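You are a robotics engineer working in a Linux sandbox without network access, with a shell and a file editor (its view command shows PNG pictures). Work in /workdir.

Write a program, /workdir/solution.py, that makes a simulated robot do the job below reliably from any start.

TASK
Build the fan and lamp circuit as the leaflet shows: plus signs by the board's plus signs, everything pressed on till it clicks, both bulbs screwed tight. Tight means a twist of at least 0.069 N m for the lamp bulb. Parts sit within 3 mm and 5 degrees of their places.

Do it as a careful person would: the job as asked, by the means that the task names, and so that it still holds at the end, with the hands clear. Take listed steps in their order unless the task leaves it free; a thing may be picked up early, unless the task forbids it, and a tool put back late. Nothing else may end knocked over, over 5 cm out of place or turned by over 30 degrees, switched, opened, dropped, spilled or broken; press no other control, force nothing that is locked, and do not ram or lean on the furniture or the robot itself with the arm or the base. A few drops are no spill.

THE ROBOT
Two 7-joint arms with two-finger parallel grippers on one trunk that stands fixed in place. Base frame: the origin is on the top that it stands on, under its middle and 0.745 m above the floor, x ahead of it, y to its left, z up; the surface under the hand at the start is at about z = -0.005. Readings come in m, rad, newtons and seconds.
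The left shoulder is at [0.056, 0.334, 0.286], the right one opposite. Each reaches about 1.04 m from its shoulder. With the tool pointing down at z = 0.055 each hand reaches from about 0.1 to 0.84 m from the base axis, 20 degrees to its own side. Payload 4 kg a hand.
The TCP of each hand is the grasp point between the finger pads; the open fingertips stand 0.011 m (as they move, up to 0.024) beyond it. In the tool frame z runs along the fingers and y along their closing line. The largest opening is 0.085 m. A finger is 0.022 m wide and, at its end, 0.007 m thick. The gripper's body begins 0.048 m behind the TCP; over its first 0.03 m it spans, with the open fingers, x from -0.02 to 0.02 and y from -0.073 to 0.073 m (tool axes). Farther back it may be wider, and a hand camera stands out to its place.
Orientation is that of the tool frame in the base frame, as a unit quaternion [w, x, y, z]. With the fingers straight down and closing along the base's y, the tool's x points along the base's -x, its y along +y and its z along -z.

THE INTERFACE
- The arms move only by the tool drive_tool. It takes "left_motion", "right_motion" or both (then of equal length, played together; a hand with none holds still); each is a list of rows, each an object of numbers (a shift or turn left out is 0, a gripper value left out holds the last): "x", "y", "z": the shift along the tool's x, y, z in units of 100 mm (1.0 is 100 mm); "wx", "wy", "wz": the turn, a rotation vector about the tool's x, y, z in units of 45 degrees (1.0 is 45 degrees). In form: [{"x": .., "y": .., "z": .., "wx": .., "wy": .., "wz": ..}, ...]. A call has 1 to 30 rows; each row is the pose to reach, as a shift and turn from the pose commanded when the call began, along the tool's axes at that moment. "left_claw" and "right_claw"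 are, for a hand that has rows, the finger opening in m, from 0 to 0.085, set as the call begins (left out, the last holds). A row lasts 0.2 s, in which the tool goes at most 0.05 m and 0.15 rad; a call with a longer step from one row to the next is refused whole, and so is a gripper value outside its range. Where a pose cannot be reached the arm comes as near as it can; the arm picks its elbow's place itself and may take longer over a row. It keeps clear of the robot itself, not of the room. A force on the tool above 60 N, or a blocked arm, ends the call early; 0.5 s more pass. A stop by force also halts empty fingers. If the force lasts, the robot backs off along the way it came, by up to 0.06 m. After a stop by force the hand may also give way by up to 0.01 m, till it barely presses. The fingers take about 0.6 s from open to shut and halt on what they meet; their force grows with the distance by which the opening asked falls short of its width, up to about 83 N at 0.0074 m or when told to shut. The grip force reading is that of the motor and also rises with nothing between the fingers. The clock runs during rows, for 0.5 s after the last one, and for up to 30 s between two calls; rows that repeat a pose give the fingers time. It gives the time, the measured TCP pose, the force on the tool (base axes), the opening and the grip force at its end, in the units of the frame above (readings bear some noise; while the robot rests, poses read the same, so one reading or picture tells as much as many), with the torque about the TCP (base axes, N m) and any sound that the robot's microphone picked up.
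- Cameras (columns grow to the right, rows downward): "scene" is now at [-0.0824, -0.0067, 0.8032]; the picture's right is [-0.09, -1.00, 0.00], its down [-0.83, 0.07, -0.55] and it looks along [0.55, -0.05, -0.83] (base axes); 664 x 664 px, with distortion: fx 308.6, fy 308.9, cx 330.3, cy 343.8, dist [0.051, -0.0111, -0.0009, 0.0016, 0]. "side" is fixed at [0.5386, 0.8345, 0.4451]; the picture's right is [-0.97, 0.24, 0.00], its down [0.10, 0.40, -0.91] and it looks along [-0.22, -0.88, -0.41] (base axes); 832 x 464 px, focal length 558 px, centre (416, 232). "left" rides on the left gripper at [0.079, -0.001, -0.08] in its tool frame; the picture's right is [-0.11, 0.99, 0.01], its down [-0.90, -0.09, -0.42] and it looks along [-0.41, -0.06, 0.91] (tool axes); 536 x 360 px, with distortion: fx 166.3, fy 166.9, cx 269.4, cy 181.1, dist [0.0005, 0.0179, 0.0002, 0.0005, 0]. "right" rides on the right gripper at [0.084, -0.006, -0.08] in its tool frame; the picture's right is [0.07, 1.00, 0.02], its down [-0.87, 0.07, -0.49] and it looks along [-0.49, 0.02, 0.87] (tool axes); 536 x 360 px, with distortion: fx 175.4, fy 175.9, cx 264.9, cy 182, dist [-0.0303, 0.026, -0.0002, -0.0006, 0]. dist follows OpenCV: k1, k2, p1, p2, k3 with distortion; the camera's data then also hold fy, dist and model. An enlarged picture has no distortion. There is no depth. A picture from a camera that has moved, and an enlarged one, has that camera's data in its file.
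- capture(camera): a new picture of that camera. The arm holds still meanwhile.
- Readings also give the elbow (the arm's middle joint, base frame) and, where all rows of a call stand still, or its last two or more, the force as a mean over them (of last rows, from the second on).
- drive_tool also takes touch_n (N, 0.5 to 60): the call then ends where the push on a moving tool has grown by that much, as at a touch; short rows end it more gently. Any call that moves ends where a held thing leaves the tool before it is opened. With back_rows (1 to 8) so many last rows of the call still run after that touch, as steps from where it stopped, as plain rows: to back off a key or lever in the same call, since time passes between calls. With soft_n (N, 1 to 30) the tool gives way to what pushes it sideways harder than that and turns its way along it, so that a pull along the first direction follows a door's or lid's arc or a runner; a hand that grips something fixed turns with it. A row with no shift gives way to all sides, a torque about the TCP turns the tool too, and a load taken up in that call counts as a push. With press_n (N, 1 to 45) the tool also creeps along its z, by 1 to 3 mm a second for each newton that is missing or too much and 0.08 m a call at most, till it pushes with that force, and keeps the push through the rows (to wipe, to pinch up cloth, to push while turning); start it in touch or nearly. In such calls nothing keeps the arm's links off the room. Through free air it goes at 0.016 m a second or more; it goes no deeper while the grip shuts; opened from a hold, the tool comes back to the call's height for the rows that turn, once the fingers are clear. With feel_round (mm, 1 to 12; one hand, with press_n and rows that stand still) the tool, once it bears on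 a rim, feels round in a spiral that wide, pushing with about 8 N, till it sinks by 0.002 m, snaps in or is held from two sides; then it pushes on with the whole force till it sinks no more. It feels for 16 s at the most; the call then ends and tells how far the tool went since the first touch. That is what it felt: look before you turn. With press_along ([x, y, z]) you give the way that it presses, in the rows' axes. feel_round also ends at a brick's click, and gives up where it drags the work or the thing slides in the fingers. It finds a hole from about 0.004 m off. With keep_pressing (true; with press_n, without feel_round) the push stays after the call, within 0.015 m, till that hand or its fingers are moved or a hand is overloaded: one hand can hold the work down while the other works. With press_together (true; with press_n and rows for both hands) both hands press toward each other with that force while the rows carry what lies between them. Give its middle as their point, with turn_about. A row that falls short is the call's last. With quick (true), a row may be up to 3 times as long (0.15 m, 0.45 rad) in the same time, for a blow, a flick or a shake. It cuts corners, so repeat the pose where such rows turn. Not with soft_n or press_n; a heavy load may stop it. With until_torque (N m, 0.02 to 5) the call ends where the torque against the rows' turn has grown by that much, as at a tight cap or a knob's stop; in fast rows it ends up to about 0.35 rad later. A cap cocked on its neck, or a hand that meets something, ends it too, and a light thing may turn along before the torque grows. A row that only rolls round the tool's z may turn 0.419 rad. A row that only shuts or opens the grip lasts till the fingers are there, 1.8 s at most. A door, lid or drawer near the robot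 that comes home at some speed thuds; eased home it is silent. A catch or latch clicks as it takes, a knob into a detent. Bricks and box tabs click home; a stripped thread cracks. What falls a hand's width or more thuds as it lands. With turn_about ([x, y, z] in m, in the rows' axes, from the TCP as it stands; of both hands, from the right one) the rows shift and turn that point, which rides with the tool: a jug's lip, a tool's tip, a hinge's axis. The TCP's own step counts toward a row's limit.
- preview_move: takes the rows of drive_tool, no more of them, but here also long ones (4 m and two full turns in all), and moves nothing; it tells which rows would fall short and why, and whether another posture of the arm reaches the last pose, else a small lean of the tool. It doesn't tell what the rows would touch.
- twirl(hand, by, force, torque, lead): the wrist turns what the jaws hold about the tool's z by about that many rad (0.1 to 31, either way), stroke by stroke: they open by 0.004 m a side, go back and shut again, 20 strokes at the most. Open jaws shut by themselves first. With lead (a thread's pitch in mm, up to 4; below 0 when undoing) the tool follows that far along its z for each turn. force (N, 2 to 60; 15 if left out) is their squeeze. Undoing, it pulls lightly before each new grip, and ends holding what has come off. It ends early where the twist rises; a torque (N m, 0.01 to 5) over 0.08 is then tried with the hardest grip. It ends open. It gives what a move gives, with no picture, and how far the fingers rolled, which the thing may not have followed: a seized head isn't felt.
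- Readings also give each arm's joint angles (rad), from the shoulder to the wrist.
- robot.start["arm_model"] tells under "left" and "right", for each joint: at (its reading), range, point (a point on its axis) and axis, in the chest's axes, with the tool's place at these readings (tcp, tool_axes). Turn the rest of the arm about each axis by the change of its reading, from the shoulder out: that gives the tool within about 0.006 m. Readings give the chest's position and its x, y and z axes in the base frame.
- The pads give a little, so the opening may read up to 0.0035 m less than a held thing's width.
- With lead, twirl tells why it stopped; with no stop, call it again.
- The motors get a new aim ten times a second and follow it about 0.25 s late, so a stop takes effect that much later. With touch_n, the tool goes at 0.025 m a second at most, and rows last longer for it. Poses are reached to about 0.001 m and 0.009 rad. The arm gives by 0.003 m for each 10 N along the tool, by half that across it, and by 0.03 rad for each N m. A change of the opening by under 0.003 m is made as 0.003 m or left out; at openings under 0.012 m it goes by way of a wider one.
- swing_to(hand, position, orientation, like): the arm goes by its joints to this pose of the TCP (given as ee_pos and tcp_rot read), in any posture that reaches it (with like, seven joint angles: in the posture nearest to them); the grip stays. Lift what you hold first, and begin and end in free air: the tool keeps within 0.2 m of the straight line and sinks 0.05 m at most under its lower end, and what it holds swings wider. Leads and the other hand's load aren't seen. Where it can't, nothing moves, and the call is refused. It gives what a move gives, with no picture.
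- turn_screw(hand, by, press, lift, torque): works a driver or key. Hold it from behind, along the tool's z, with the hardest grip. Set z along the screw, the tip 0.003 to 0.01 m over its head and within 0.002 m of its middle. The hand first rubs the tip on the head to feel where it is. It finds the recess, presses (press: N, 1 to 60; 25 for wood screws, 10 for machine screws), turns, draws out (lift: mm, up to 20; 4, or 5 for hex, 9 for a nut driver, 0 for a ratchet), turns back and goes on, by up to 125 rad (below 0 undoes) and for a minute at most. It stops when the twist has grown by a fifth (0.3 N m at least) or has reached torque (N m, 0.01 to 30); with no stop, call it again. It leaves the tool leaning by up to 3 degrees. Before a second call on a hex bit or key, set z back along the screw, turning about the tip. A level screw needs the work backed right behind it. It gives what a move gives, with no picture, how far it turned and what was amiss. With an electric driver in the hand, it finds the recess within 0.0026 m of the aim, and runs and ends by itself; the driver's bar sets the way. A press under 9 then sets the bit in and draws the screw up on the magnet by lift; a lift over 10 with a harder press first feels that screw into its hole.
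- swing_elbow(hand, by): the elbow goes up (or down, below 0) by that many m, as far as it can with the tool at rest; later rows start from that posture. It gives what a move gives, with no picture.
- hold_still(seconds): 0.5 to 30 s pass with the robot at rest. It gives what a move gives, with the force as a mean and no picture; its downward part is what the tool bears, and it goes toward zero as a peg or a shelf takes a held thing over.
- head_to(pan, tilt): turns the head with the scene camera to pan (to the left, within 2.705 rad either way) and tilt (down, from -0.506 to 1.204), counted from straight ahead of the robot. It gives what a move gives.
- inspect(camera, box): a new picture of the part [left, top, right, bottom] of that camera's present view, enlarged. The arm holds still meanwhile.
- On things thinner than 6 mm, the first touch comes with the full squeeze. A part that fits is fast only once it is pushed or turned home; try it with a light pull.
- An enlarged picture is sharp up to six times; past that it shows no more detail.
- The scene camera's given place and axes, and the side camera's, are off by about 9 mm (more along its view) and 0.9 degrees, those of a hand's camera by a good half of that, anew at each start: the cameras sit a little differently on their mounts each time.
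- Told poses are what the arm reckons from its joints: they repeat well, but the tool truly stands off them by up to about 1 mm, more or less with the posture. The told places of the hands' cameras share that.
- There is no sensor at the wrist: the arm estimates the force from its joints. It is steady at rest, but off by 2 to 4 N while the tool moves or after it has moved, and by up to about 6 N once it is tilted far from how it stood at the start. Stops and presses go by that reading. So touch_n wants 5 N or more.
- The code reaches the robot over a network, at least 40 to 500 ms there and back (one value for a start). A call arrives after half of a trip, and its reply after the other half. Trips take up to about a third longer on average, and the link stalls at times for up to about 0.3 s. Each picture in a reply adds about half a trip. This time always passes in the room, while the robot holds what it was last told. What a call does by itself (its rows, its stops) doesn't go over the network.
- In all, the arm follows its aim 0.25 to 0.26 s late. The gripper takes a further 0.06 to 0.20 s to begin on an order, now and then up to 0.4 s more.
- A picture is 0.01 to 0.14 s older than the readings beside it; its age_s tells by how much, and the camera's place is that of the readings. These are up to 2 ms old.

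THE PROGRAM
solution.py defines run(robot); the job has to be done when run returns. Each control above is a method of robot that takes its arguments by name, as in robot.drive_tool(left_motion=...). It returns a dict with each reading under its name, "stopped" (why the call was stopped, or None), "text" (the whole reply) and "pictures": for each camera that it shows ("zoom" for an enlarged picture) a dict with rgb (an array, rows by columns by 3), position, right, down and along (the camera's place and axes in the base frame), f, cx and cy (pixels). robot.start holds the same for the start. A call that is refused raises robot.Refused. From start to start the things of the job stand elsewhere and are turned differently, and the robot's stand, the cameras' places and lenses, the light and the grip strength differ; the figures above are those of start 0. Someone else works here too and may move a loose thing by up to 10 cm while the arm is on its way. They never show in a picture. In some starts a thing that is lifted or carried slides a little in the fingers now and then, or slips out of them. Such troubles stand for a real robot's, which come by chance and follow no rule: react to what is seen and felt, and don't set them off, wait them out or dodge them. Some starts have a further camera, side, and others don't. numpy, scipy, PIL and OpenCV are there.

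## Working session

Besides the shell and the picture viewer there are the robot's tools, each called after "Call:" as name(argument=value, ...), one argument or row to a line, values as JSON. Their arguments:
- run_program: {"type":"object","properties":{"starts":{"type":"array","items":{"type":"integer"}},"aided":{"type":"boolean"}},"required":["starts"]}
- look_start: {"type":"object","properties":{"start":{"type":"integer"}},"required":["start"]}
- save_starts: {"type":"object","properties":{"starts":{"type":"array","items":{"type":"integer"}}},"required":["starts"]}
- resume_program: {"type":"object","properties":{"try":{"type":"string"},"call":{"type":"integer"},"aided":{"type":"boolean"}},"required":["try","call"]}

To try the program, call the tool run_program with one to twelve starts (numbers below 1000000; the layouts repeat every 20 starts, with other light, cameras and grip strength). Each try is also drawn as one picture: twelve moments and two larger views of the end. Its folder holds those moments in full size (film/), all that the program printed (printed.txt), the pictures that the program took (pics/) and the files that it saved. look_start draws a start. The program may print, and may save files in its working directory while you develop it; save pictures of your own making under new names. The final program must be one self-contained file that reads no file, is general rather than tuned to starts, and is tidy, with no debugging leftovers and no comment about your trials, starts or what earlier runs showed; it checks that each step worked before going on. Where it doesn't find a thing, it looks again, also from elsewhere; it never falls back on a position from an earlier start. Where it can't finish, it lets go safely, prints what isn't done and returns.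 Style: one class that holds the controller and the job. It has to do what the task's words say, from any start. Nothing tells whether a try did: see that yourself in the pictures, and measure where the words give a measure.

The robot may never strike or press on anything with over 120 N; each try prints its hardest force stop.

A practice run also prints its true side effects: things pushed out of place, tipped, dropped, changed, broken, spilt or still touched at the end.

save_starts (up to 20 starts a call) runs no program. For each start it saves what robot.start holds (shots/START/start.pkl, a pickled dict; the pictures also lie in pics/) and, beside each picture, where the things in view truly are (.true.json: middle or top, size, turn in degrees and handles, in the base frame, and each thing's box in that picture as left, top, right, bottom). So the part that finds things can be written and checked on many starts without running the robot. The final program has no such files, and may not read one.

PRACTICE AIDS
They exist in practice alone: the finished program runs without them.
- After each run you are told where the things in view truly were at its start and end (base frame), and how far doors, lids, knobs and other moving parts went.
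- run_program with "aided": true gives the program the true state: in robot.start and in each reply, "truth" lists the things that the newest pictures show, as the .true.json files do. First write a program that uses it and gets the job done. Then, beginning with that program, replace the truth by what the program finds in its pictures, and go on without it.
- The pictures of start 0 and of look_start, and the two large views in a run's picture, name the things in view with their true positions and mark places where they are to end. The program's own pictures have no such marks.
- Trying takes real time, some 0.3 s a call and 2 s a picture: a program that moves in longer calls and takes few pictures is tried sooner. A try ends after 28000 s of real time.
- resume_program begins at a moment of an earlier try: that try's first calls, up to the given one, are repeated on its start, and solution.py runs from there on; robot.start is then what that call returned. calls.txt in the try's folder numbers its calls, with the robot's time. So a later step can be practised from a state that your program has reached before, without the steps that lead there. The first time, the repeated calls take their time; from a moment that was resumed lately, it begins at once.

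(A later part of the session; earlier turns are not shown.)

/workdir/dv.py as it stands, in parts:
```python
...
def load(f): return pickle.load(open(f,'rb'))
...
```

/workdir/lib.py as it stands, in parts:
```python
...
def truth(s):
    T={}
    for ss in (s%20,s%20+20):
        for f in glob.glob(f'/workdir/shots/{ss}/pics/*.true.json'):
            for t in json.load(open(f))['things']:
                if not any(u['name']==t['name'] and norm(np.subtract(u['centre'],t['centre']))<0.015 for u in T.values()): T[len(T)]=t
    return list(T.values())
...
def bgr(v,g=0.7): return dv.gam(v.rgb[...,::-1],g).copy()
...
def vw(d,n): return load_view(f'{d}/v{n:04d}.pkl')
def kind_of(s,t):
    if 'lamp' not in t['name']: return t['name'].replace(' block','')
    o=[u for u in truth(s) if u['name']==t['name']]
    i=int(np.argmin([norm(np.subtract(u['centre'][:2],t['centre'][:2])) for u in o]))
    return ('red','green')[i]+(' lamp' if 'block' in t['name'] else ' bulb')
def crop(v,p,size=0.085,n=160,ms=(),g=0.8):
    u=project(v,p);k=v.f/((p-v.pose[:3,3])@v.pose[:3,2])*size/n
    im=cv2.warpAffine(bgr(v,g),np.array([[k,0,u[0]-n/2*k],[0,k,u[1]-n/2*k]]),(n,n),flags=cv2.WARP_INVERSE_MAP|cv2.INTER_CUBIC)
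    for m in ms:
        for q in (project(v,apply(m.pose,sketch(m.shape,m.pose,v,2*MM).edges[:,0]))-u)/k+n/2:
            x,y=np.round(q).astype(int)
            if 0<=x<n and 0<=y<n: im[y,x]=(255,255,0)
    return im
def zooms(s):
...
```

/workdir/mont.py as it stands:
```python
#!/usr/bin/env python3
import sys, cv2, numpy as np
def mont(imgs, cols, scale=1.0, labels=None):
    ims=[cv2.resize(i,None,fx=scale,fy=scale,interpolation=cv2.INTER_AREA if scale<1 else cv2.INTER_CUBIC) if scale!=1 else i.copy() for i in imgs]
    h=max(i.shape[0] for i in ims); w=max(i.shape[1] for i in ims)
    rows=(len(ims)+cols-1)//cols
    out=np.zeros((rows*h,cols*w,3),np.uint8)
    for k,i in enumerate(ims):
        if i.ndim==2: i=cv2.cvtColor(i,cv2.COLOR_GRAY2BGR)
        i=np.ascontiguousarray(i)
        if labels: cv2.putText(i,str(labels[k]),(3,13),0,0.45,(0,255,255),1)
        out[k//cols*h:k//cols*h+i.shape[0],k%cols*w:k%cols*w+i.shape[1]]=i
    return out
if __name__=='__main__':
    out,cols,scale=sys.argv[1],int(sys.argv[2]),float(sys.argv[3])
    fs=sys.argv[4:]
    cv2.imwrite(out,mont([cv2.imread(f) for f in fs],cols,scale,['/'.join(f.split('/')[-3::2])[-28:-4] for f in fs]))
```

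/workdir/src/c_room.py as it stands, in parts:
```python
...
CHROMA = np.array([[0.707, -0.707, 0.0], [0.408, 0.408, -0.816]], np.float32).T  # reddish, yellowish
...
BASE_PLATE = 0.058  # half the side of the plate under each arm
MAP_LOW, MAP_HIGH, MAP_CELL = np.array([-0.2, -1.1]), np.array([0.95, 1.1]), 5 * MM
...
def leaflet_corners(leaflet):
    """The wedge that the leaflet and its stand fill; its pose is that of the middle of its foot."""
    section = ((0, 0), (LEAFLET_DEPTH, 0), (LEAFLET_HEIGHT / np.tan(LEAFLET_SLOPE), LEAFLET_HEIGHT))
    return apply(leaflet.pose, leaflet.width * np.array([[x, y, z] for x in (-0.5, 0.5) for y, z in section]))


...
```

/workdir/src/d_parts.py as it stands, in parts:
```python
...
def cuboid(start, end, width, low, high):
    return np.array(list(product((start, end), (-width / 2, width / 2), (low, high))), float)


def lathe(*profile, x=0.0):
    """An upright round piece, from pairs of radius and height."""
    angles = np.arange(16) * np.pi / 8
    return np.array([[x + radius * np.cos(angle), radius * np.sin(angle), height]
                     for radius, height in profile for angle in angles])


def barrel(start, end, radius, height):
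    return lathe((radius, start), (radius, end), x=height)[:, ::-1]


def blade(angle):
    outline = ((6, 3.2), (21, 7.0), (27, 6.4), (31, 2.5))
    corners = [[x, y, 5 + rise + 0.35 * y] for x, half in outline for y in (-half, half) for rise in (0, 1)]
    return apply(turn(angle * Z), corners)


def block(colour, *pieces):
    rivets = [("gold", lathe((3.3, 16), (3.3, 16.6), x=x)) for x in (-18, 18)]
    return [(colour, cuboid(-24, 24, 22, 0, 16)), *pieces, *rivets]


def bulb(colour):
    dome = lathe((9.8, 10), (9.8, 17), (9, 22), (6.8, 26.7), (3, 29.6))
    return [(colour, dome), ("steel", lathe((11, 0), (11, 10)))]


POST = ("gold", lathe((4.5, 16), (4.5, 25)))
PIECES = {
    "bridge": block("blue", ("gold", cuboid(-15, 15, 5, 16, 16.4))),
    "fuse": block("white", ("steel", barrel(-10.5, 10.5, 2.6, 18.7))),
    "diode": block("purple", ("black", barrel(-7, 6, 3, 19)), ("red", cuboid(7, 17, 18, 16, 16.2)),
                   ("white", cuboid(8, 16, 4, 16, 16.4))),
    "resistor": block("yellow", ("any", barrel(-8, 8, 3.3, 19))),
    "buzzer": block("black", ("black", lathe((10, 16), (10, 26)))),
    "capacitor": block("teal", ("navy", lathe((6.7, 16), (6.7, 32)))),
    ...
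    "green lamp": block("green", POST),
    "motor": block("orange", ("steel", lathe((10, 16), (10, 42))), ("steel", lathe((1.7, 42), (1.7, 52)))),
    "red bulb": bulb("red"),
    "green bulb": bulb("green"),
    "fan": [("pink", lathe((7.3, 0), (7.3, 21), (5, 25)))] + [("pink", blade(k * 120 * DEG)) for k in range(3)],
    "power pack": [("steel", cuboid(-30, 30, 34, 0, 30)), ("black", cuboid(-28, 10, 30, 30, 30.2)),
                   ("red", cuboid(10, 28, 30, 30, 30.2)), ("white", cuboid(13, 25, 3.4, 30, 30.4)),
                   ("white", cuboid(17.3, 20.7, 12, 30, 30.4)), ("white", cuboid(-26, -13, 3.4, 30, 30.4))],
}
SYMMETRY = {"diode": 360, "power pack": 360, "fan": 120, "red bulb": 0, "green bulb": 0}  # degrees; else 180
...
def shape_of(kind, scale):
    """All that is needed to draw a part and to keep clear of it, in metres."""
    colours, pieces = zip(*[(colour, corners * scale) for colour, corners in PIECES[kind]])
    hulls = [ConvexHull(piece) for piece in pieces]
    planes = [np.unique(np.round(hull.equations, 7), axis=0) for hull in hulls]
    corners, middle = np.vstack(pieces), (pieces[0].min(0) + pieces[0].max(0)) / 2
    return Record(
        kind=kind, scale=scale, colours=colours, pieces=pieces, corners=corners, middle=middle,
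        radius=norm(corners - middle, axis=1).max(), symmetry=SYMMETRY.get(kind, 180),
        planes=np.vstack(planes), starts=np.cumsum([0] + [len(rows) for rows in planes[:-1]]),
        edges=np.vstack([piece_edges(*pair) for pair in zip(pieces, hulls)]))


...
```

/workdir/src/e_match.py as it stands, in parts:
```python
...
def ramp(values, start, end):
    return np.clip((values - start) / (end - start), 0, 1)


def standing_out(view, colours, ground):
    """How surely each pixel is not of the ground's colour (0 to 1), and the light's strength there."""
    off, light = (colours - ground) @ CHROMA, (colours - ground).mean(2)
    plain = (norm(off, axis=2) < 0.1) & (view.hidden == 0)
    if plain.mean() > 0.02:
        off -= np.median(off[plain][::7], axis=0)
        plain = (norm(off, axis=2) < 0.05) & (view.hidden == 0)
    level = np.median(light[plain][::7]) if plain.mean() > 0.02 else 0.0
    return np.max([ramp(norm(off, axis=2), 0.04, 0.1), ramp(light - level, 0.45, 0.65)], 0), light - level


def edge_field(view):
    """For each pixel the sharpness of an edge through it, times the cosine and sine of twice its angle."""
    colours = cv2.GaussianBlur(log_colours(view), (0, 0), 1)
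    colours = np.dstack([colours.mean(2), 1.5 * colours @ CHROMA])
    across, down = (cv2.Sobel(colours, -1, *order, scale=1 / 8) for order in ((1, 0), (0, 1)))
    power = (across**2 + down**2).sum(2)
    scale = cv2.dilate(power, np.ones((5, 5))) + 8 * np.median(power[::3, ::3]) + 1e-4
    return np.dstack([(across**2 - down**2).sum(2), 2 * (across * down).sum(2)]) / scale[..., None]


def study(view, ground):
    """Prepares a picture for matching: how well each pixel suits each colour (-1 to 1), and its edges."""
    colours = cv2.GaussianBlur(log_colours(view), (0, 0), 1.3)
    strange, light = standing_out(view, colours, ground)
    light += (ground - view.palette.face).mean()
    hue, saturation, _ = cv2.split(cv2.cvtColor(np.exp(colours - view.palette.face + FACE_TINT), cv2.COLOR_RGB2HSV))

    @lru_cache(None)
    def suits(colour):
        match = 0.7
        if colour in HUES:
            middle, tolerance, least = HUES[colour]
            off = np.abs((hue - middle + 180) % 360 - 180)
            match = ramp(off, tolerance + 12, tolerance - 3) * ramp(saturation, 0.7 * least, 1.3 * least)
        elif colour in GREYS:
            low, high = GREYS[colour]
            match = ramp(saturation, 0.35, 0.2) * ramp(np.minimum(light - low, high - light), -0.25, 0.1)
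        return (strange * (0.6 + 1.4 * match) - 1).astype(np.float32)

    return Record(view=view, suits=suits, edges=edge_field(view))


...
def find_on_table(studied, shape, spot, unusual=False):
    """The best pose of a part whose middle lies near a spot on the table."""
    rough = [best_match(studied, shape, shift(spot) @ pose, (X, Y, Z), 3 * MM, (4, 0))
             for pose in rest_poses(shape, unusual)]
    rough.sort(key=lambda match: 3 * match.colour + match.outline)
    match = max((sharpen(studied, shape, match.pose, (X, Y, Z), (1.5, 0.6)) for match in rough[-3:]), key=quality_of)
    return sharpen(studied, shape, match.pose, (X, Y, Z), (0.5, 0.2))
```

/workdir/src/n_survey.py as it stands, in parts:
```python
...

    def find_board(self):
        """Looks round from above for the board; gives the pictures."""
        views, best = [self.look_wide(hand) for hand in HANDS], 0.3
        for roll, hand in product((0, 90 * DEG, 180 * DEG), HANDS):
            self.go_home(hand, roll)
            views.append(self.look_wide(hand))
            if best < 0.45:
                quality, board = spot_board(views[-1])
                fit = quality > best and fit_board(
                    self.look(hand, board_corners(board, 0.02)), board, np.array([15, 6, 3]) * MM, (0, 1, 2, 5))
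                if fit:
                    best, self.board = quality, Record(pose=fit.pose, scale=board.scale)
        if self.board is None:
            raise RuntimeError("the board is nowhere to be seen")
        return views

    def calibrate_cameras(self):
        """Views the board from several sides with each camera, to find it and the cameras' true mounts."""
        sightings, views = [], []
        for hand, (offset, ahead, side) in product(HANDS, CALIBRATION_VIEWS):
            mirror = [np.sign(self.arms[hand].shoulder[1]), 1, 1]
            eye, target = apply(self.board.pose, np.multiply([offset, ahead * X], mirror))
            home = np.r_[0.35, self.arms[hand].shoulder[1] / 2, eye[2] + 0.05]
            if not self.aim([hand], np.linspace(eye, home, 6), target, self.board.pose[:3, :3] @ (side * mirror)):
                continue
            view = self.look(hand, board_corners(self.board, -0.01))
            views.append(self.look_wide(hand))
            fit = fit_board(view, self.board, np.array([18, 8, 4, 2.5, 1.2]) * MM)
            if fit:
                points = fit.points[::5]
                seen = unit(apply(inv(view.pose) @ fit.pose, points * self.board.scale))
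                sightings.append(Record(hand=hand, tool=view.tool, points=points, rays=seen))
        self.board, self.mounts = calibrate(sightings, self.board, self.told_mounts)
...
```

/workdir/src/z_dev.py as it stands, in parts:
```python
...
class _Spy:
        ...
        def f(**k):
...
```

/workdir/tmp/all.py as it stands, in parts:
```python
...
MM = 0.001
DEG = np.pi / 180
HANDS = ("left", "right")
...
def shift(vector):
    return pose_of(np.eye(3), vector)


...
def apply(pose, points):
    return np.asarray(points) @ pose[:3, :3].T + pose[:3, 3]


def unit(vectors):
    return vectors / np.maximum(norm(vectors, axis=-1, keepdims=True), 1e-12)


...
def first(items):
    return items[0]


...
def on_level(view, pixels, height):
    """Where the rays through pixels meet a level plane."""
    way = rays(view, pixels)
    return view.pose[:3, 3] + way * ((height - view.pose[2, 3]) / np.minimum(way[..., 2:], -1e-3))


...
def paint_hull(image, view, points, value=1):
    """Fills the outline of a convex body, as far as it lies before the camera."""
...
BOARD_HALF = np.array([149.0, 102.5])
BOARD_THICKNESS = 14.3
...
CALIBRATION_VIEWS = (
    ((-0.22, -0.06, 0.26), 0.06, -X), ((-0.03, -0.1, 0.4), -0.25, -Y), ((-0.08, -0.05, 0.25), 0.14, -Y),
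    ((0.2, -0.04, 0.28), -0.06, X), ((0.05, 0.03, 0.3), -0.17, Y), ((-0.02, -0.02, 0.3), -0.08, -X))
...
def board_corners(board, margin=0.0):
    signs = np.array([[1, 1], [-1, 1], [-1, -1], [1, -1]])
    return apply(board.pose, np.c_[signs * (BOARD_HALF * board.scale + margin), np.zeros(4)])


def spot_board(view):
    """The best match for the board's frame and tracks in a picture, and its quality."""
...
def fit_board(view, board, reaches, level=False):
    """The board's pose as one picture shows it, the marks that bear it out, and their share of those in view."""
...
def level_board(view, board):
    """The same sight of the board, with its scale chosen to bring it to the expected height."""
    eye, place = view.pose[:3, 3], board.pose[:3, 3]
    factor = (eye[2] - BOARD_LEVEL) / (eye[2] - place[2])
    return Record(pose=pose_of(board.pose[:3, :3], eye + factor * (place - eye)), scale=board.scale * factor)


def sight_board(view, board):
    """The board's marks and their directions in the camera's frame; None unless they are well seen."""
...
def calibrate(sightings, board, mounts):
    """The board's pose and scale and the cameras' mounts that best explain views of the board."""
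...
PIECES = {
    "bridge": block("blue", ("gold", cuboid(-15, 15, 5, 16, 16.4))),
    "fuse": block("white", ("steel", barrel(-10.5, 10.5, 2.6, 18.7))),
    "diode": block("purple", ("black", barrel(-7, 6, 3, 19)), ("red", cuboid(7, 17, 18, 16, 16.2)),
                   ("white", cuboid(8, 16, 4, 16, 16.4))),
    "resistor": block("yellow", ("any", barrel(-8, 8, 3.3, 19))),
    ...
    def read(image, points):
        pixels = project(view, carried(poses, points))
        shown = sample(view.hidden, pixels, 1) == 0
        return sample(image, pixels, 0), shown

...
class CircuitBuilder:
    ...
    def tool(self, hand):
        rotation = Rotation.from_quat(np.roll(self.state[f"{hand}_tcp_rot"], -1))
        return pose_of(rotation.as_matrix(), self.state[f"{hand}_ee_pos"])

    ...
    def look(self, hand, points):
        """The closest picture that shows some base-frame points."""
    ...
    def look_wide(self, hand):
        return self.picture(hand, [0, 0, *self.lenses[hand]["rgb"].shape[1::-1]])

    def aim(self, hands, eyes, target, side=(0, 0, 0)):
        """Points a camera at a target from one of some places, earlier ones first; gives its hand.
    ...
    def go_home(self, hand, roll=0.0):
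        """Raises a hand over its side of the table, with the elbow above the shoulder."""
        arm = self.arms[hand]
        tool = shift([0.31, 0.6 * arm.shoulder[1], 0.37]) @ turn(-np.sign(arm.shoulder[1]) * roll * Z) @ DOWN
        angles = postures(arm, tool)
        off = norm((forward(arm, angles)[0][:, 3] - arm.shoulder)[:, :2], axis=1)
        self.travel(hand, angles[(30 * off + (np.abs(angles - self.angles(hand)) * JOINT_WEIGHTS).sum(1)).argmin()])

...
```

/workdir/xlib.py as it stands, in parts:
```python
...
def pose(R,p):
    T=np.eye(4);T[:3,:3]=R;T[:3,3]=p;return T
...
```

```bash
cd /workdir && python - <<'E'
import re
p='src/d_parts.py';s=open(p).read()
s=s.replace('''    outline = ((6, 3.2), (21, 7.0), (27, 6.4), (31, 2.5))
    corners = [[x, y, 5 + rise + 0.35 * y]''','''    outline = ((6, 3.0), (19.5, 7.4), (25, 7.3), (29.7, 2.0))
    corners = [[x, y, 5.2 + rise + 0.28 * y]''')
s=s.replace('lathe((3.3, 16), (3.3, 16.6), x=x)) for x in (-18, 18)]','lathe((3.4, 16), (3.4, 16.5), x=x)) for x in (-18.2, 18.2)]')
s=s.replace('lathe((9.8, 10), (9.8, 17), (9, 22), (6.8, 26.7), (3, 29.6))','lathe((9.5, 10), (10, 17), (9.1, 22), (6.5, 26.7), (3, 29.3))')
s=s.replace('lathe((4.5, 16), (4.5, 25))','lathe((4.9, 16), (4.9, 24.7))')
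s=s.replace('barrel(-10.5, 10.5, 2.6, 18.7)','barrel(-9.7, 9.7, 2.3, 19)')
s=s.replace('''barrel(-7, 6, 3, 19)), ("red", cuboid(7, 17, 18, 16, 16.2)),
                   ("white", cuboid(8, 16, 4, 16, 16.4))),''','''barrel(-9, 6, 3, 19)), ("red", cuboid(6, 16, 18, 16, 16.2)),
                   ("white", cuboid(9.5, 12.5, 10.5, 16, 16.4))),''')
s=s.replace('lathe((10, 16), (10, 26))','lathe((9.2, 16), (9.2, 27))')
s=s.replace('lathe((10, 16), (10, 42))), ("steel", lathe((1.7, 42), (1.7, 52))','lathe((10.1, 16), (10.1, 40.6))), ("steel", lathe((1.4, 40.6), (1.4, 51))')
s=s.replace('lathe((7.3, 0), (7.3, 21), (5, 25))','lathe((7.5, 0), (7.5, 21), (4.2, 25.8))')
s=s.replace('''cuboid(-28, 10, 30, 30, 30.2)),
                   ("red", cuboid(10, 28, 30, 30, 30.2)), ("white", cuboid(13, 25, 3.4, 30, 30.4)),
                   ("white", cuboid(17.3, 20.7, 12, 30, 30.4)), ("white", cuboid(-26, -13, 3.4, 30, 30.4))],''','''cuboid(-27.5, 10, 30, 30, 30.2)),
                   ("red", cuboid(10, 27.5, 30, 30, 30.2)), ("white", cuboid(12, 25.6, 4, 30, 30.4)),
                   ("white", cuboid(16.8, 20.8, 13.6, 30, 30.4)), ("white", cuboid(-25.5, -12, 4, 30, 30.4))],''')
open(p,'w').write(s)
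p='src/n_survey.py';s=open(p).read()
a=s.index('    def find_board');
s=s[:a]+'''    def find_board(self):
        """Looks round from above for the board; gives the pictures."""
        views, best = [self.look_wide(hand) for hand in HANDS], 0.5
        for roll, hand in product((0, 90 * DEG, 180 * DEG), HANDS):
            self.go_home(hand, roll)
            views.append(self.look_wide(hand))
            quality, board = spot_board(views[-1]) if best < 0.9 else (0, None)
            if quality > 0.3:
                close = self.look(hand, board_corners(board, 0.02))
                fit = fit_board(close, board, (15, 9, 5, 3), level=True)
                if fit.share > best:
                    best, self.board = fit.share, level_board(close, Record(pose=fit.pose, scale=board.scale))
        if self.board is None:
            raise RuntimeError("the board is nowhere to be seen")
        return views

    def calibrate_cameras(self):
        """Views the board from several sides with each camera, to find it and the cameras' true mounts."""
        sightings, views = [], []
        for hand, (offset, ahead, side) in product(HANDS, CALIBRATION_VIEWS):
            mirror = [np.sign(self.arms[hand].shoulder[1]), 1, 1]
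            eye, target = apply(self.board.pose, np.multiply([offset, ahead * X], mirror))
            home = np.r_[0.35, self.arms[hand].shoulder[1] / 2, eye[2] + 0.05]
            if self.aim([hand], np.linspace(eye, home, 6), target, self.board.pose[:3, :3] @ (side * mirror)):
                sightings.append(sight_board(self.look(hand, board_corners(self.board, -0.01)), self.board))
                views.append(self.look_wide(hand))
        sightings = [seen for seen in sightings if seen]
        if any(sum(seen.hand == hand for seen in sightings) < 2 for hand in HANDS):
            raise RuntimeError("the board can't be seen well enough")
        self.board, self.mounts = calibrate(sightings, self.board, self.told_mounts)
        return views
'''
open(p,'w').write(s)
E
cat x4.py | head -30; python - <<'E'
import sys; sys.path.insert(0,'/workdir')
from lib import *
for t in truth(0): print({k:v for k,v in t.items() if k not in('box',)})
E
```

```text
def run(robot):
    c=resume(robot,'/workdir/runs/010_start0/s0172.pkl');h='left'
    S=slot(c,'middle bridge')
    T=above(c,h,shift([0.00015,0.00065,0])@S@shift([0,0,0.004+fingertip(0.021)])@DOWN)
    settle(c,h,T);c.set_fingers(h,0);log('grip',rel(c,h,T))
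    for dx,dy,da,fr in ((0,0,0,2),(1,0,0,2),(0,1,0,2),(-1.5,-1,0,3),(2,0,0,4),(0,0,1,3),(0.5,0,-2,3),(0,0,3,3),(3,1,0,5)):
        for k in range(4):
            c.slide(h,0.004*Z,stride=0.001)
        c.slide(h,0.025*Z)
        G=T@shift([dx*MM,dy*MM,0])@turn(da*DEG*Z)
        c.swing_tool(h,shift(0.022*Z)@G,c.angles(h));c.reach(h,shift(0.0115*Z)@G)
        log('=====',dx,dy,da,fr,rel(c,h,T))
        c.drive(h,np.eye(4),rest=4,press_n=38,feel_round=fr);log('->',rel(c,h,T),rotation_vector(inv(T)@c.tool(h))/DEG)
    c.set_fingers(h,0.035);snap(c,h);c.slide(h,0.08*Z);snap(c,h,0.08)
    c.call('hold_still',seconds=0.5);save_state(c)
{'name': 'bridge block', 'centre': [0.368, 0.147, 0.003], 'size': [0.045, 0.021, 0.015], 'yaw': 83.0, 'tilt': 0, 'foot_top_z': [-0.005, 0.01]}
{'name': 'bridge block', 'centre': [0.254, -0.3, 0.003], 'size': [0.045, 0.021, 0.015], 'yaw': -177.0, 'tilt': 0, 'foot_top_z': [-0.005, 0.01]}
{'name': 'bridge block', 'centre': [0.325, 0.389, 0.003], 'size': [0.045, 0.021, 0.015], 'yaw': 108.0, 'tilt': 0, 'foot_top_z': [-0.005, 0.01]}
{'name': 'fuse block', 'centre': [0.465, 0.152, 0.005], 'size': [0.045, 0.021, 0.02], 'yaw': 81.0, 'tilt': 0, 'foot_top_z': [-0.005, 0.015]}
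{'name': 'diode block', 'centre': [0.268, -0.368, 0.005], 'size': [0.045, 0.021, 0.021], 'yaw': -16.0, 'tilt': 0, 'foot_top_z': [-0.005, 0.016]}
{'name': 'resistor block', 'centre': [0.107, 0.06, 0.005], 'size': [0.021, 0.045, 0.021], 'yaw': 176.0, 'tilt': 0, 'foot_top_z': [-0.005, 0.016]}
{'name': 'resistor block', 'centre': [0.388, -0.279, 0.005], 'size': [0.021, 0.045, 0.021], 'yaw': 159.0, 'tilt': 0, 'foot_top_z': [-0.005, 0.016]}
{'name': 'capacitor block', 'centre': [0.252, 0.312, 0.005], 'size': [0.021, 0.045, 0.03], 'yaw': -75.0, 'tilt': 90, 'foot_top_z': [-0.005, 0.016]}
{'name': 'buzzer block', 'centre': [0.46, -0.482, 0.007], 'size': [0.021, 0.045, 0.024], 'yaw': 164.0, 'tilt': 0, 'foot_top_z': [-0.005, 0.02]}
{'name': 'lamp block', 'centre': [0.534, 0.287, 0.007], 'size': [0.021, 0.045, 0.024], 'yaw': 124.0, 'tilt': 0, 'foot_top_z': [-0.005, 0.019]}
{'name': 'lamp block', 'centre': [0.114, -0.219, 0.007], 'size': [0.021, 0.045, 0.024], 'yaw': 63.0, 'tilt': 0, 'foot_top_z': [-0.005, 0.019]}
{'name': 'motor block', 'centre': [0.22, 0.151, 0.005], 'size': [0.021, 0.045, 0.049], 'yaw': 46.0, 'tilt': 90, 'foot_top_z': [-0.005, 0.016]}
{'name': 'lamp bulb', 'centre': [0.589, -0.29, 0.005], 'size': [0.021, 0.021, 0.028], 'yaw': -57.0, 'tilt': 99, 'foot_top_z': [-0.011, 0.02]}
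{'name': 'lamp bulb', 'centre': [0.267, 0.267, 0.005], 'size': [0.021, 0.021, 0.028], 'yaw': 99.0, 'tilt': 97, 'foot_top_z': [-0.01, 0.019]}
{'name': 'fan', 'centre': [0.236, -0.236, 0.007], 'size': [0.045, 0.05, 0.024], 'yaw': -131.0, 'tilt': 0, 'foot_top_z': [-0.005, 0.019]}
{'name': 'power pack', 'centre': [0.201, 0.199, 0.009], 'size': [0.032, 0.056, 0.028], 'yaw': -83.0, 'tilt': 0, 'foot_top_z': [-0.005, 0.023]}
```

```bash
cd /workdir
python - <<'E'
p='/workdir/src/e_match.py';s=open(p).read()
s=s.replace("return Record(view=view, suits=suits, edges=edge_field(view))","return Record(view=view, suits=suits, strange=strange, edges=edge_field(view))")
s+='''

def covered(view, parts, margin):
    """The pixels that are hidden, or lie within a margin of some parts."""
    image = view.hidden.copy()
    around = margin * np.vstack([np.eye(3), -np.eye(3)])
    for part in parts:
        for piece in part.shape.pieces:
            paint_hull(image, view, (apply(part.pose, piece)[:, None] + around).reshape(-1, 3))
    return image


def colour_spots(studied, colour, skipped, table):
    """The places on the table of patches that have a colour and about a part's size."""
    view = studied.view
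    mask = ((studied.suits(colour) > 0.3) & (skipped == 0)).astype(np.uint8)
    _, _, sizes, middles = cv2.connectedComponentsWithStats(cv2.morphologyEx(mask, cv2.MORPH_OPEN, np.ones((3, 3))))
    spots = on_level(view, middles[1:], table + 12 * MM)
    areas = sizes[1:, cv2.CC_STAT_AREA] * ((spots - view.pose[:3, 3]) @ view.pose[:3, 2] / view.f / MM) ** 2
    steep = unit(view.pose[:3, 3] - spots)[:, 2] > 0.68
    return [spots[index] - 12 * MM * Z for index in np.argsort(-areas) if steep[index] and 90 < areas[index] < 4500]
'''
open(p,'w').write(s)
p='/workdir/src/c_room.py';s=open(p).read()
s+='''

def box_corners(pose, half):
    return apply(pose, np.array(list(product((-1, 1), repeat=3))) * half)


def mask_room(view, room):
    """Hides all in a picture but the wooden top and the loose things on it."""
    paint_hull(view.hidden, view, (leaflet_corners(room.leaflet)[:, None] + box_corners(np.eye(4), 4 * MM)).reshape(-1, 3))
    for pose, half in room.boxes:
        paint_hull(view.hidden, view, box_corners(pose, half + 2 * MM))
    height, width = view.hidden.shape
    points = on_level(view, np.dstack(np.meshgrid(np.arange(0, width, 4), np.arange(0, height, 4))), room.table)
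    beyond = np.max([points @ normal - offset for normal, offset in [(-X, -MAP_LOW[0]), *room.walls]], 0) > -0.01
    view.hidden |= cv2.resize(beyond.astype(np.uint8), (width, height), interpolation=cv2.INTER_NEAREST)
    return view
'''
open(p,'w').write(s)
E
cat > t10.py <<'E'
from lib import *
import sys
def boxes(c):
    b=c.board;t=BOARD_THICKNESS*b.scale
    return [(b.pose@shift(-t/2*Z),np.r_[BOARD_HALF*b.scale,t/2])]+[(shift(a.shoulder*[1,1,0]),np.array([BASE_PLATE,BASE_PLATE,0.006])) for a in c.arms.values()]
def setup(s):
    c,*_=next(zooms(s));c.room.boxes=boxes(c);d=f'/workdir/runs/012_start{s}'
    def get(n):
        v=vw(d,n);v.pose=v.tool@c.mounts[v.hand];v.palette=c.palettes[v.hand];return mask_room(v,c.room)
    return c,get
if __name__=='__main__':
    ims=[]
    for s in (101,103,106,111):
        c,get=setup(s);W=[i[1] for i in c.index if i[0]=='wide'][20:]
        for n in (W[0],W[1],W[3]):
            v=get(n);st=study(v,v.palette.wood);im=bgr(v)
            im[v.hidden>0]//=2
            cv2.drawContours(im,cv2.findContours(((st.strange>.5)&(v.hidden==0)).astype(np.uint8),cv2.RETR_LIST,cv2.CHAIN_APPROX_NONE)[0],-1,(0,255,0),1)
            ims.append(im)
    cv2.imwrite('tmp/a.png',mont(ims,3,0.9))
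E
OMP_NUM_THREADS=1 python t10.py
```

```text
(no output)
```

View /workdir/tmp/a.png

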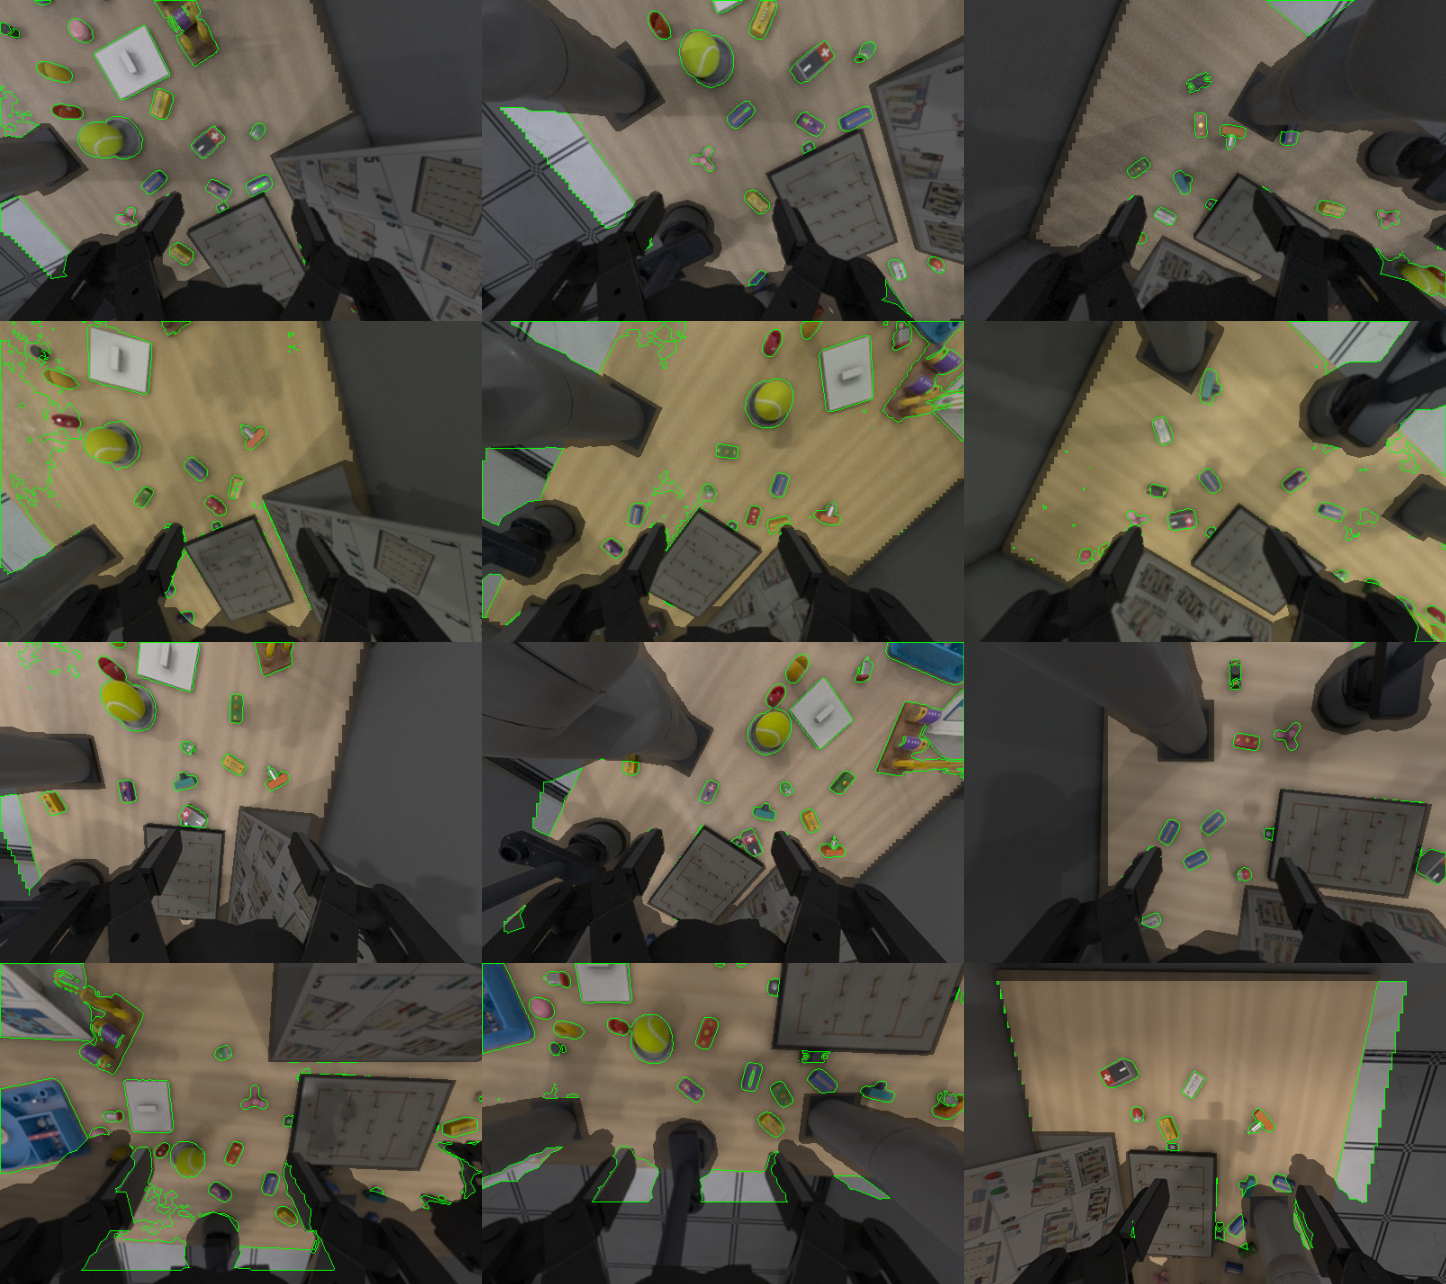

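```bash
cd /workdir && python - <<'E'
p='/workdir/src/e_match.py';s=open(p).read()
a=s.index("def standing_out");b=s.index("def edge_field")
s=s[:a]+'''def standing_out(view, colours, ground):
    """How surely each pixel is not of the ground's colour (0 to 1), and the light's strength there."""
    off, light = (colours - ground) @ CHROMA, (colours - ground).mean(2)
    window = (int(0.12 * view.f / view.pose[2, 3]),) * 2
    for limit in (0.1, 0.07, 0.05):
        plain = ((norm(off, axis=2) < limit) & (view.hidden == 0)).astype(np.float32)
        off -= cv2.blur(off * plain[..., None], window) / (cv2.blur(plain, window) + 0.05)[..., None]
    level = np.median(light[plain > 0][::7]) if plain.mean() > 0.02 else 0.0
    return np.maximum(ramp(norm(off, axis=2), 0.04, 0.1), ramp(light - level, 0.45, 0.65)), light - level


'''+s[b:]
open(p,'w').write(s)
E
cat > t11.py <<'E'
from t10 import *
MAIN={k:v[0][0] for k,v in PIECES.items()};MAIN['power pack']='black'
out=[]
for s in range(101,113)[int(sys.argv[1])::2]:
    c,get=setup(s);T=[t for t in truth(s) if t['name']!='leaflet'];hit={};false=[];t0=time.time()
    for i in c.index:
        if i[0]!='tile':continue
        v=get(i[1]);st=study(v,v.palette.wood)
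        for col in set(MAIN.values()):
            for p in colour_spots(st,col,v.hidden,c.room.table):
                j=np.argmin([norm(p[:2]-t['centre'][:2]) for t in T]);d=norm(p[:2]-T[j]['centre'][:2])
                if d<0.025 and MAIN[kind_of(s,T[j])]==col: hit.setdefault(j,[]).append(d)
                elif not any(norm(p-q)<0.015 and cc==col for cc,q,_ in false): false.append((col,p,d<0.035))
    print(s,v.rgb.shape,'%.1fs'%(time.time()-t0),'missed',[kind_of(s,T[j]) for j in range(len(T)) if j not in hit],'few',[(kind_of(s,T[j]),len(h)) for j,h in hit.items() if len(h)<2],'false on parts',' '.join(sorted(f[0] for f in false if f[2])),'| other',' '.join(sorted(f[0] for f in false if not f[2])))
E
export OMP_NUM_THREADS=1; python t11.py 0 & python t11.py 1; wait
```

```text
102 (357, 536, 3) 1.4s missed [] few [] false on parts black black black black black black black black black black blue orange orange orange orange pink pink red red red red red white white white white white white white yellow yellow | other black black black black black black black black black black black blue blue orange orange orange pink purple purple purple red red red white white white yellow yellow yellow yellow yellow
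104 (357, 536, 3) 1.5s missed [] few [] false on parts black black black black black black black black black black black black black black black black black blue orange orange orange orange orange red red red white white white yellow yellow yellow | other black black black black black black black black black black blue orange orange pink purple red red red white white white white white white yellow yellow yellow yellow yellow yellow
106 (357, 536, 3) 1.4s missed [] few [] false on parts black black black black black black blue orange orange pink pink pink pink pink pink pink red red red white white white white white white white white white white yellow yellow yellow yellow | other black black black black black black black black blue blue orange orange orange pink pink red red teal white white white white white white white white yellow yellow yellow yellow yellow yellow yellow
108 (357, 536, 3) 1.4s missed [] few [] false on parts black black black black black black black black black black black black black black black blue orange orange orange orange orange pink red red red red red white white white white white white white white white white white white white yellow yellow yellow yellow yellow yellow yellow | other black black black black black black black black black black black blue blue blue orange orange orange orange orange orange pink purple purple red red white white white white white white white white yellow yellow yellow yellow yellow yellow yellow
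110 (357, 536, 3) 1.4s missed [] few [] false on parts black black black black black black black black black black black blue orange orange orange orange orange red red red red red teal white white white white white white yellow yellow yellow yellow yellow yellow yellow yellow | other black black black black black black black black black black black black blue blue blue blue blue blue blue blue blue blue blue blue orange orange orange orange orange orange orange pink purple purple red red red white white white white white white white white white white white white yellow yellow yellow yellow yellow yellow yellow
112 (357, 536, 3) 1.4s missed [] few [('red lamp', 1)] false on parts black black black black black black black black black black black black black black black black blue orange orange orange orange pink red red red white white white white white white white white white yellow yellow yellow yellow yellow | other black black black black black black black black black black black black black black black black black orange orange orange orange pink purple purple purple red red red white white white white white white white white white white white white white white yellow yellow yellow yellow
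101 (357, 536, 3) 1.5s missed [] few [] false on parts black black black black black black black black black black black black black black black black black black black blue orange orange orange orange red red red white white white white white white white white white white yellow yellow yellow yellow yellow yellow yellow yellow | other black black black black black black black black black black blue blue orange orange orange pink purple red red white white white white yellow yellow yellow yellow yellow
103 (357, 536, 3) 1.4s missed [] few [] false on parts black black black black black black black black blue orange pink pink pink pink red red red red white white white white white white white white white white | other black black black black black black black black black black black black black black orange orange orange pink red white white white white white white yellow yellow yellow yellow yellow yellow yellow
105 (357, 536, 3) 1.4s missed [] few [] false on parts black black black black black black black black black black black black black blue orange orange orange pink red red red white white white white white yellow yellow yellow yellow | other black black black black black black black black black black black black black black black blue blue blue blue orange orange orange orange orange pink purple purple red red red white white white white white white white white white white white white yellow yellow yellow yellow yellow yellow yellow
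107 (357, 536, 3) 1.4s missed [] few [] false on parts black black black black black black black black black blue orange orange orange orange orange orange orange red red red white white white white white white yellow yellow yellow yellow | other black black black black black black black black black black black black black blue orange orange orange pink purple purple red red red white white white white white white yellow yellow yellow yellow
109 (357, 536, 3) 1.4s missed [] few [] false on parts black black black black black black black black blue orange orange orange pink pink pink pink pink red red red white white white white white white white white yellow yellow yellow | other black black black black black black black black black black black black black black black black black black black blue orange orange pink pink red red red white white white white white white white white white yellow yellow yellow yellow yellow
111 (357, 536, 3) 1.4s missed [] few [('bridge', 1)] false on parts black black black black black black black black black black black black black black blue orange orange orange orange orange orange orange orange pink red red red red white white white white white white white yellow yellow yellow | other black black black black black black black black black black black black black blue blue blue blue orange orange pink purple purple red red red red white white white white white white white white white white white yellow yellow yellow yellow yellow yellow
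```

```bash
cd /workdir && cat >> src/e_match.py <<'E'


def identify(studied, shapes, spot, unusual=False):
    """The ways in which a thing near a spot matches some shapes, the best first."""
    matches = []
    for shape in shapes:
        spots = colour_spots(studied, shape.hallmark, studied.view.hidden, spot[2])
        matches += [find_on_table(studied, shape, near, unusual) for near in spots if norm(near - spot) < 0.025]
    return sorted(matches, key=quality_of, reverse=True)
E
python - <<'E'
p='/workdir/src/d_parts.py';s=open(p).read()
s=s.replace("symmetry=SYMMETRY.get(kind, 180),\n","symmetry=SYMMETRY.get(kind, 180),\n        hallmark=colours[kind == \"power pack\"],\n")
open(p,'w').write(s)
E
cat > t12.py <<'E'
from t10 import *
out=[]
for s in range(101,113)[int(sys.argv[1])::2]:
    t0=time.time();n=0
    for c,v,k,t in zooms(s):
        c.room.boxes=boxes(c);mask_room(v,c.room);st=study(v,v.palette.wood);p=np.r_[t['centre'][:2],c.room.table]
        M=identify(st,[shape_of(q,c.board.scale) for q in PIECES],p);n+=1
        out.append((s,v.n,k,t,[(m.shape.kind,m.quality,m.colour,m.outline,m.shown,m.pose) for m in M]))
    print(s,n,'%.1f'%(time.time()-t0),flush=True)
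pickle.dump(out,open(f'tmp/id{sys.argv[1]}.pkl','wb'))
E
cat > t12b.py <<'E'
from lib import *
D=sum([pickle.load(open(f'tmp/id{i}.pkl','rb')) for i in(0,1)],[])
for k in PIECES:
    R=[d for d in D if d[2]==k];g=np.array([next((m[1:5] for m in d[4] if m[0]==k),(0,0,0,0)) for d in R]);o=np.array([next((m[1] for m in d[4] if m[0]!=k),0) for d in R])
    print('%-11s n=%d'%(k,len(R)),'q',np.percentile(g[:,0],[0,10,50]).round(2),'col',np.percentile(g[:,1],[0,10,50]).round(2),'out',np.percentile(g[:,2],[0,10,50]).round(2),'other max %.2f'%o.max(),'margin',np.percentile(g[:,0]-o,[0,10]).round(2))
for d in D:
    if not d[4] or d[4][0][0]!=d[2] or d[4][0][1]<0.45: print(d[:3],[(m[0],round(m[1],2),round(m[4],2)) for m in d[4][:2]])
E
export OMP_NUM_THREADS=1; python t12.py 0 & python t12.py 1; wait; python t12b.py
```

```text
101 26 12.7
102 26 12.8
103 26 11.8
104 27 12.7
105 28 11.9
106 26 11.4
107 28 14.3
108 29 15.3
109 28 11.3
110 29 14.3
111 26 12.0
112 26 14.1
bridge      n=65 q [0.   0.69 0.76] col [0.   0.71 0.81] out [0.   0.64 0.71] other max 0.25 margin [0.   0.51]
fuse        n=20 q [0.55 0.58 0.73] col [0.55 0.64 0.91] out [0.46 0.49 0.57] other max 0.27 margin [0.35 0.38]
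diode       n=21 q [0.46 0.53 0.65] col [0.29 0.55 0.67] out [0.52 0.59 0.62] other max 0.55 margin [-0.09  0.34]
resistor    n=42 q [0.47 0.66 0.71] col [0.41 0.82 0.89] out [0.43 0.47 0.53] other max 0.61 margin [0.05 0.64]
buzzer      n=20 q [0.44 0.51 0.6 ] col [0.5  0.54 0.68] out [0.35 0.47 0.51] other max 0.38 margin [0.07 0.29]
capacitor   n=18 q [0.54 0.59 0.67] col [0.54 0.64 0.75] out [0.46 0.48 0.58] other max 0.06 margin [0.53 0.62]
red lamp    n=21 q [0.6  0.63 0.74] col [0.7  0.76 0.86] out [0.48 0.52 0.6 ] other max 0.38 margin [0.33 0.38]
green lamp  n=22 q [0.   0.55 0.68] col [0.   0.48 0.69] out [0.   0.55 0.64] other max 0.44 margin [0.   0.29]
motor       n=19 q [0.58 0.61 0.68] col [0.75 0.8  0.85] out [0.4  0.42 0.51] other max 0.30 margin [0.37 0.55]
red bulb    n=18 q [0.5  0.51 0.61] col [0.5  0.55 0.71] out [0.4  0.41 0.49] other max 0.05 margin [0.61 0.62]
green bulb  n=20 q [0.45 0.46 0.6 ] col [0.44 0.48 0.75] out [0.39 0.41 0.46] other max 0.06 margin [0.6  0.63]
fan         n=19 q [0.68 0.7  0.78] col [0.77 0.8  0.92] out [0.55 0.6  0.64] other max 0.18 margin [0.51 0.58]
power pack  n=20 q [0.   0.54 0.81] col [0.   0.52 0.91] out [0.   0.58 0.71] other max 0.52 margin [-0.44  0.08]
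(103, 93, 'diode') [('fuse', np.float64(0.55), np.float64(1.0)), ('diode', np.float64(0.46), np.float64(1.0))]
(109, 81, 'green bulb') [('green bulb', np.float64(0.45), np.float64(1.0)), ('green lamp', np.float64(-0.19), np.float64(1.0))]
(111, 88, 'bridge') []
(111, 89, 'bridge') []
(111, 90, 'bridge') []
(111, 93, 'buzzer') [('buzzer', np.float64(0.44), np.float64(0.88)), ('power pack', np.float64(0.38), np.float64(0.39))]
(111, 94, 'green lamp') []
(111, 117, 'power pack') [('fuse', np.float64(0.44), np.float64(1.0)), ('red bulb', np.float64(0.4), np.float64(1.0))]
(102, 68, 'green bulb') [('green bulb', np.float64(0.45), np.float64(1.0)), ('green lamp', np.float64(-0.16), np.float64(1.0))]
(108, 83, 'power pack') [('power pack', np.float64(0.43), np.float64(1.0)), ('red bulb', np.float64(0.41), np.float64(1.0))]
```

```bash
cd /workdir && cat > t13.py <<'E'
from t10 import *
D=sum([pickle.load(open(f'tmp/id{i}.pkl','rb')) for i in(0,1)],[])
ims=[];L=[]
for d in D:
    g=next((m[1] for m in d[4] if m[0]==d[2]),0);o=next((m for m in d[4] if m[0]!=d[2]),('',0))
    if g<0.47 or g-o[1]<0.2:
        c,get=setup(d[0]);v=get(d[1]);p=np.array(d[3]['centre']);st=study(v,v.palette.wood);sh=shape_of(d[2],c.board.scale)
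        a=crop(v,p,n=130);v.rgb=np.dstack([(st.suits(sh.hallmark)+1)*127,st.strange*255,v.hidden*255]).astype(np.uint8)
        ims.append(np.vstack([a,crop(v,p,n=130)]));L.append('%d %.2f %s %.2f'%(d[0]%100,g,o[0][:4],o[1]))
        print(d[:3],round(unit(v.pose[:3,3]-p)[2],2),np.exp(v.palette.face).round(),np.exp(v.palette.wood).round())
cv2.imwrite('tmp/a.png',mont(ims,8,1.2,L))
E
OMP_NUM_THREADS=1 python t13.py
```

```text
(103, 93, 'diode') 0.97 [147. 146. 126.] [126. 106.  66.]
(109, 81, 'green bulb') 0.87 [146. 137. 120.] [93. 71. 54.]
(111, 88, 'bridge') 0.99 [148. 135. 119.] [126.  99.  72.]
(111, 89, 'bridge') 0.95 [148. 135. 119.] [126.  99.  72.]
(111, 90, 'bridge') 0.87 [148. 135. 119.] [126.  99.  72.]
(111, 93, 'buzzer') 0.95 [148. 135. 119.] [126.  99.  72.]
(111, 94, 'green lamp') 0.94 [148. 135. 119.] [126.  99.  72.]
(111, 117, 'power pack') 0.99 [148. 135. 119.] [126.  99.  72.]
(102, 68, 'green bulb') 0.95 [139. 136. 120.] [93. 81. 54.]
(104, 67, 'resistor') 0.85 [146. 163. 144.] [95. 95. 68.]
(106, 68, 'green bulb') 0.94 [141. 133. 121.] [127. 106.  85.]
(106, 69, 'power pack') 0.9 [141. 133. 121.] [127. 106.  85.]
(108, 83, 'power pack') 0.83 [120. 123. 106.] [110.  91.  70.]
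(108, 115, 'diode') 0.98 [122. 122. 106.] [110.  89.  68.]
```

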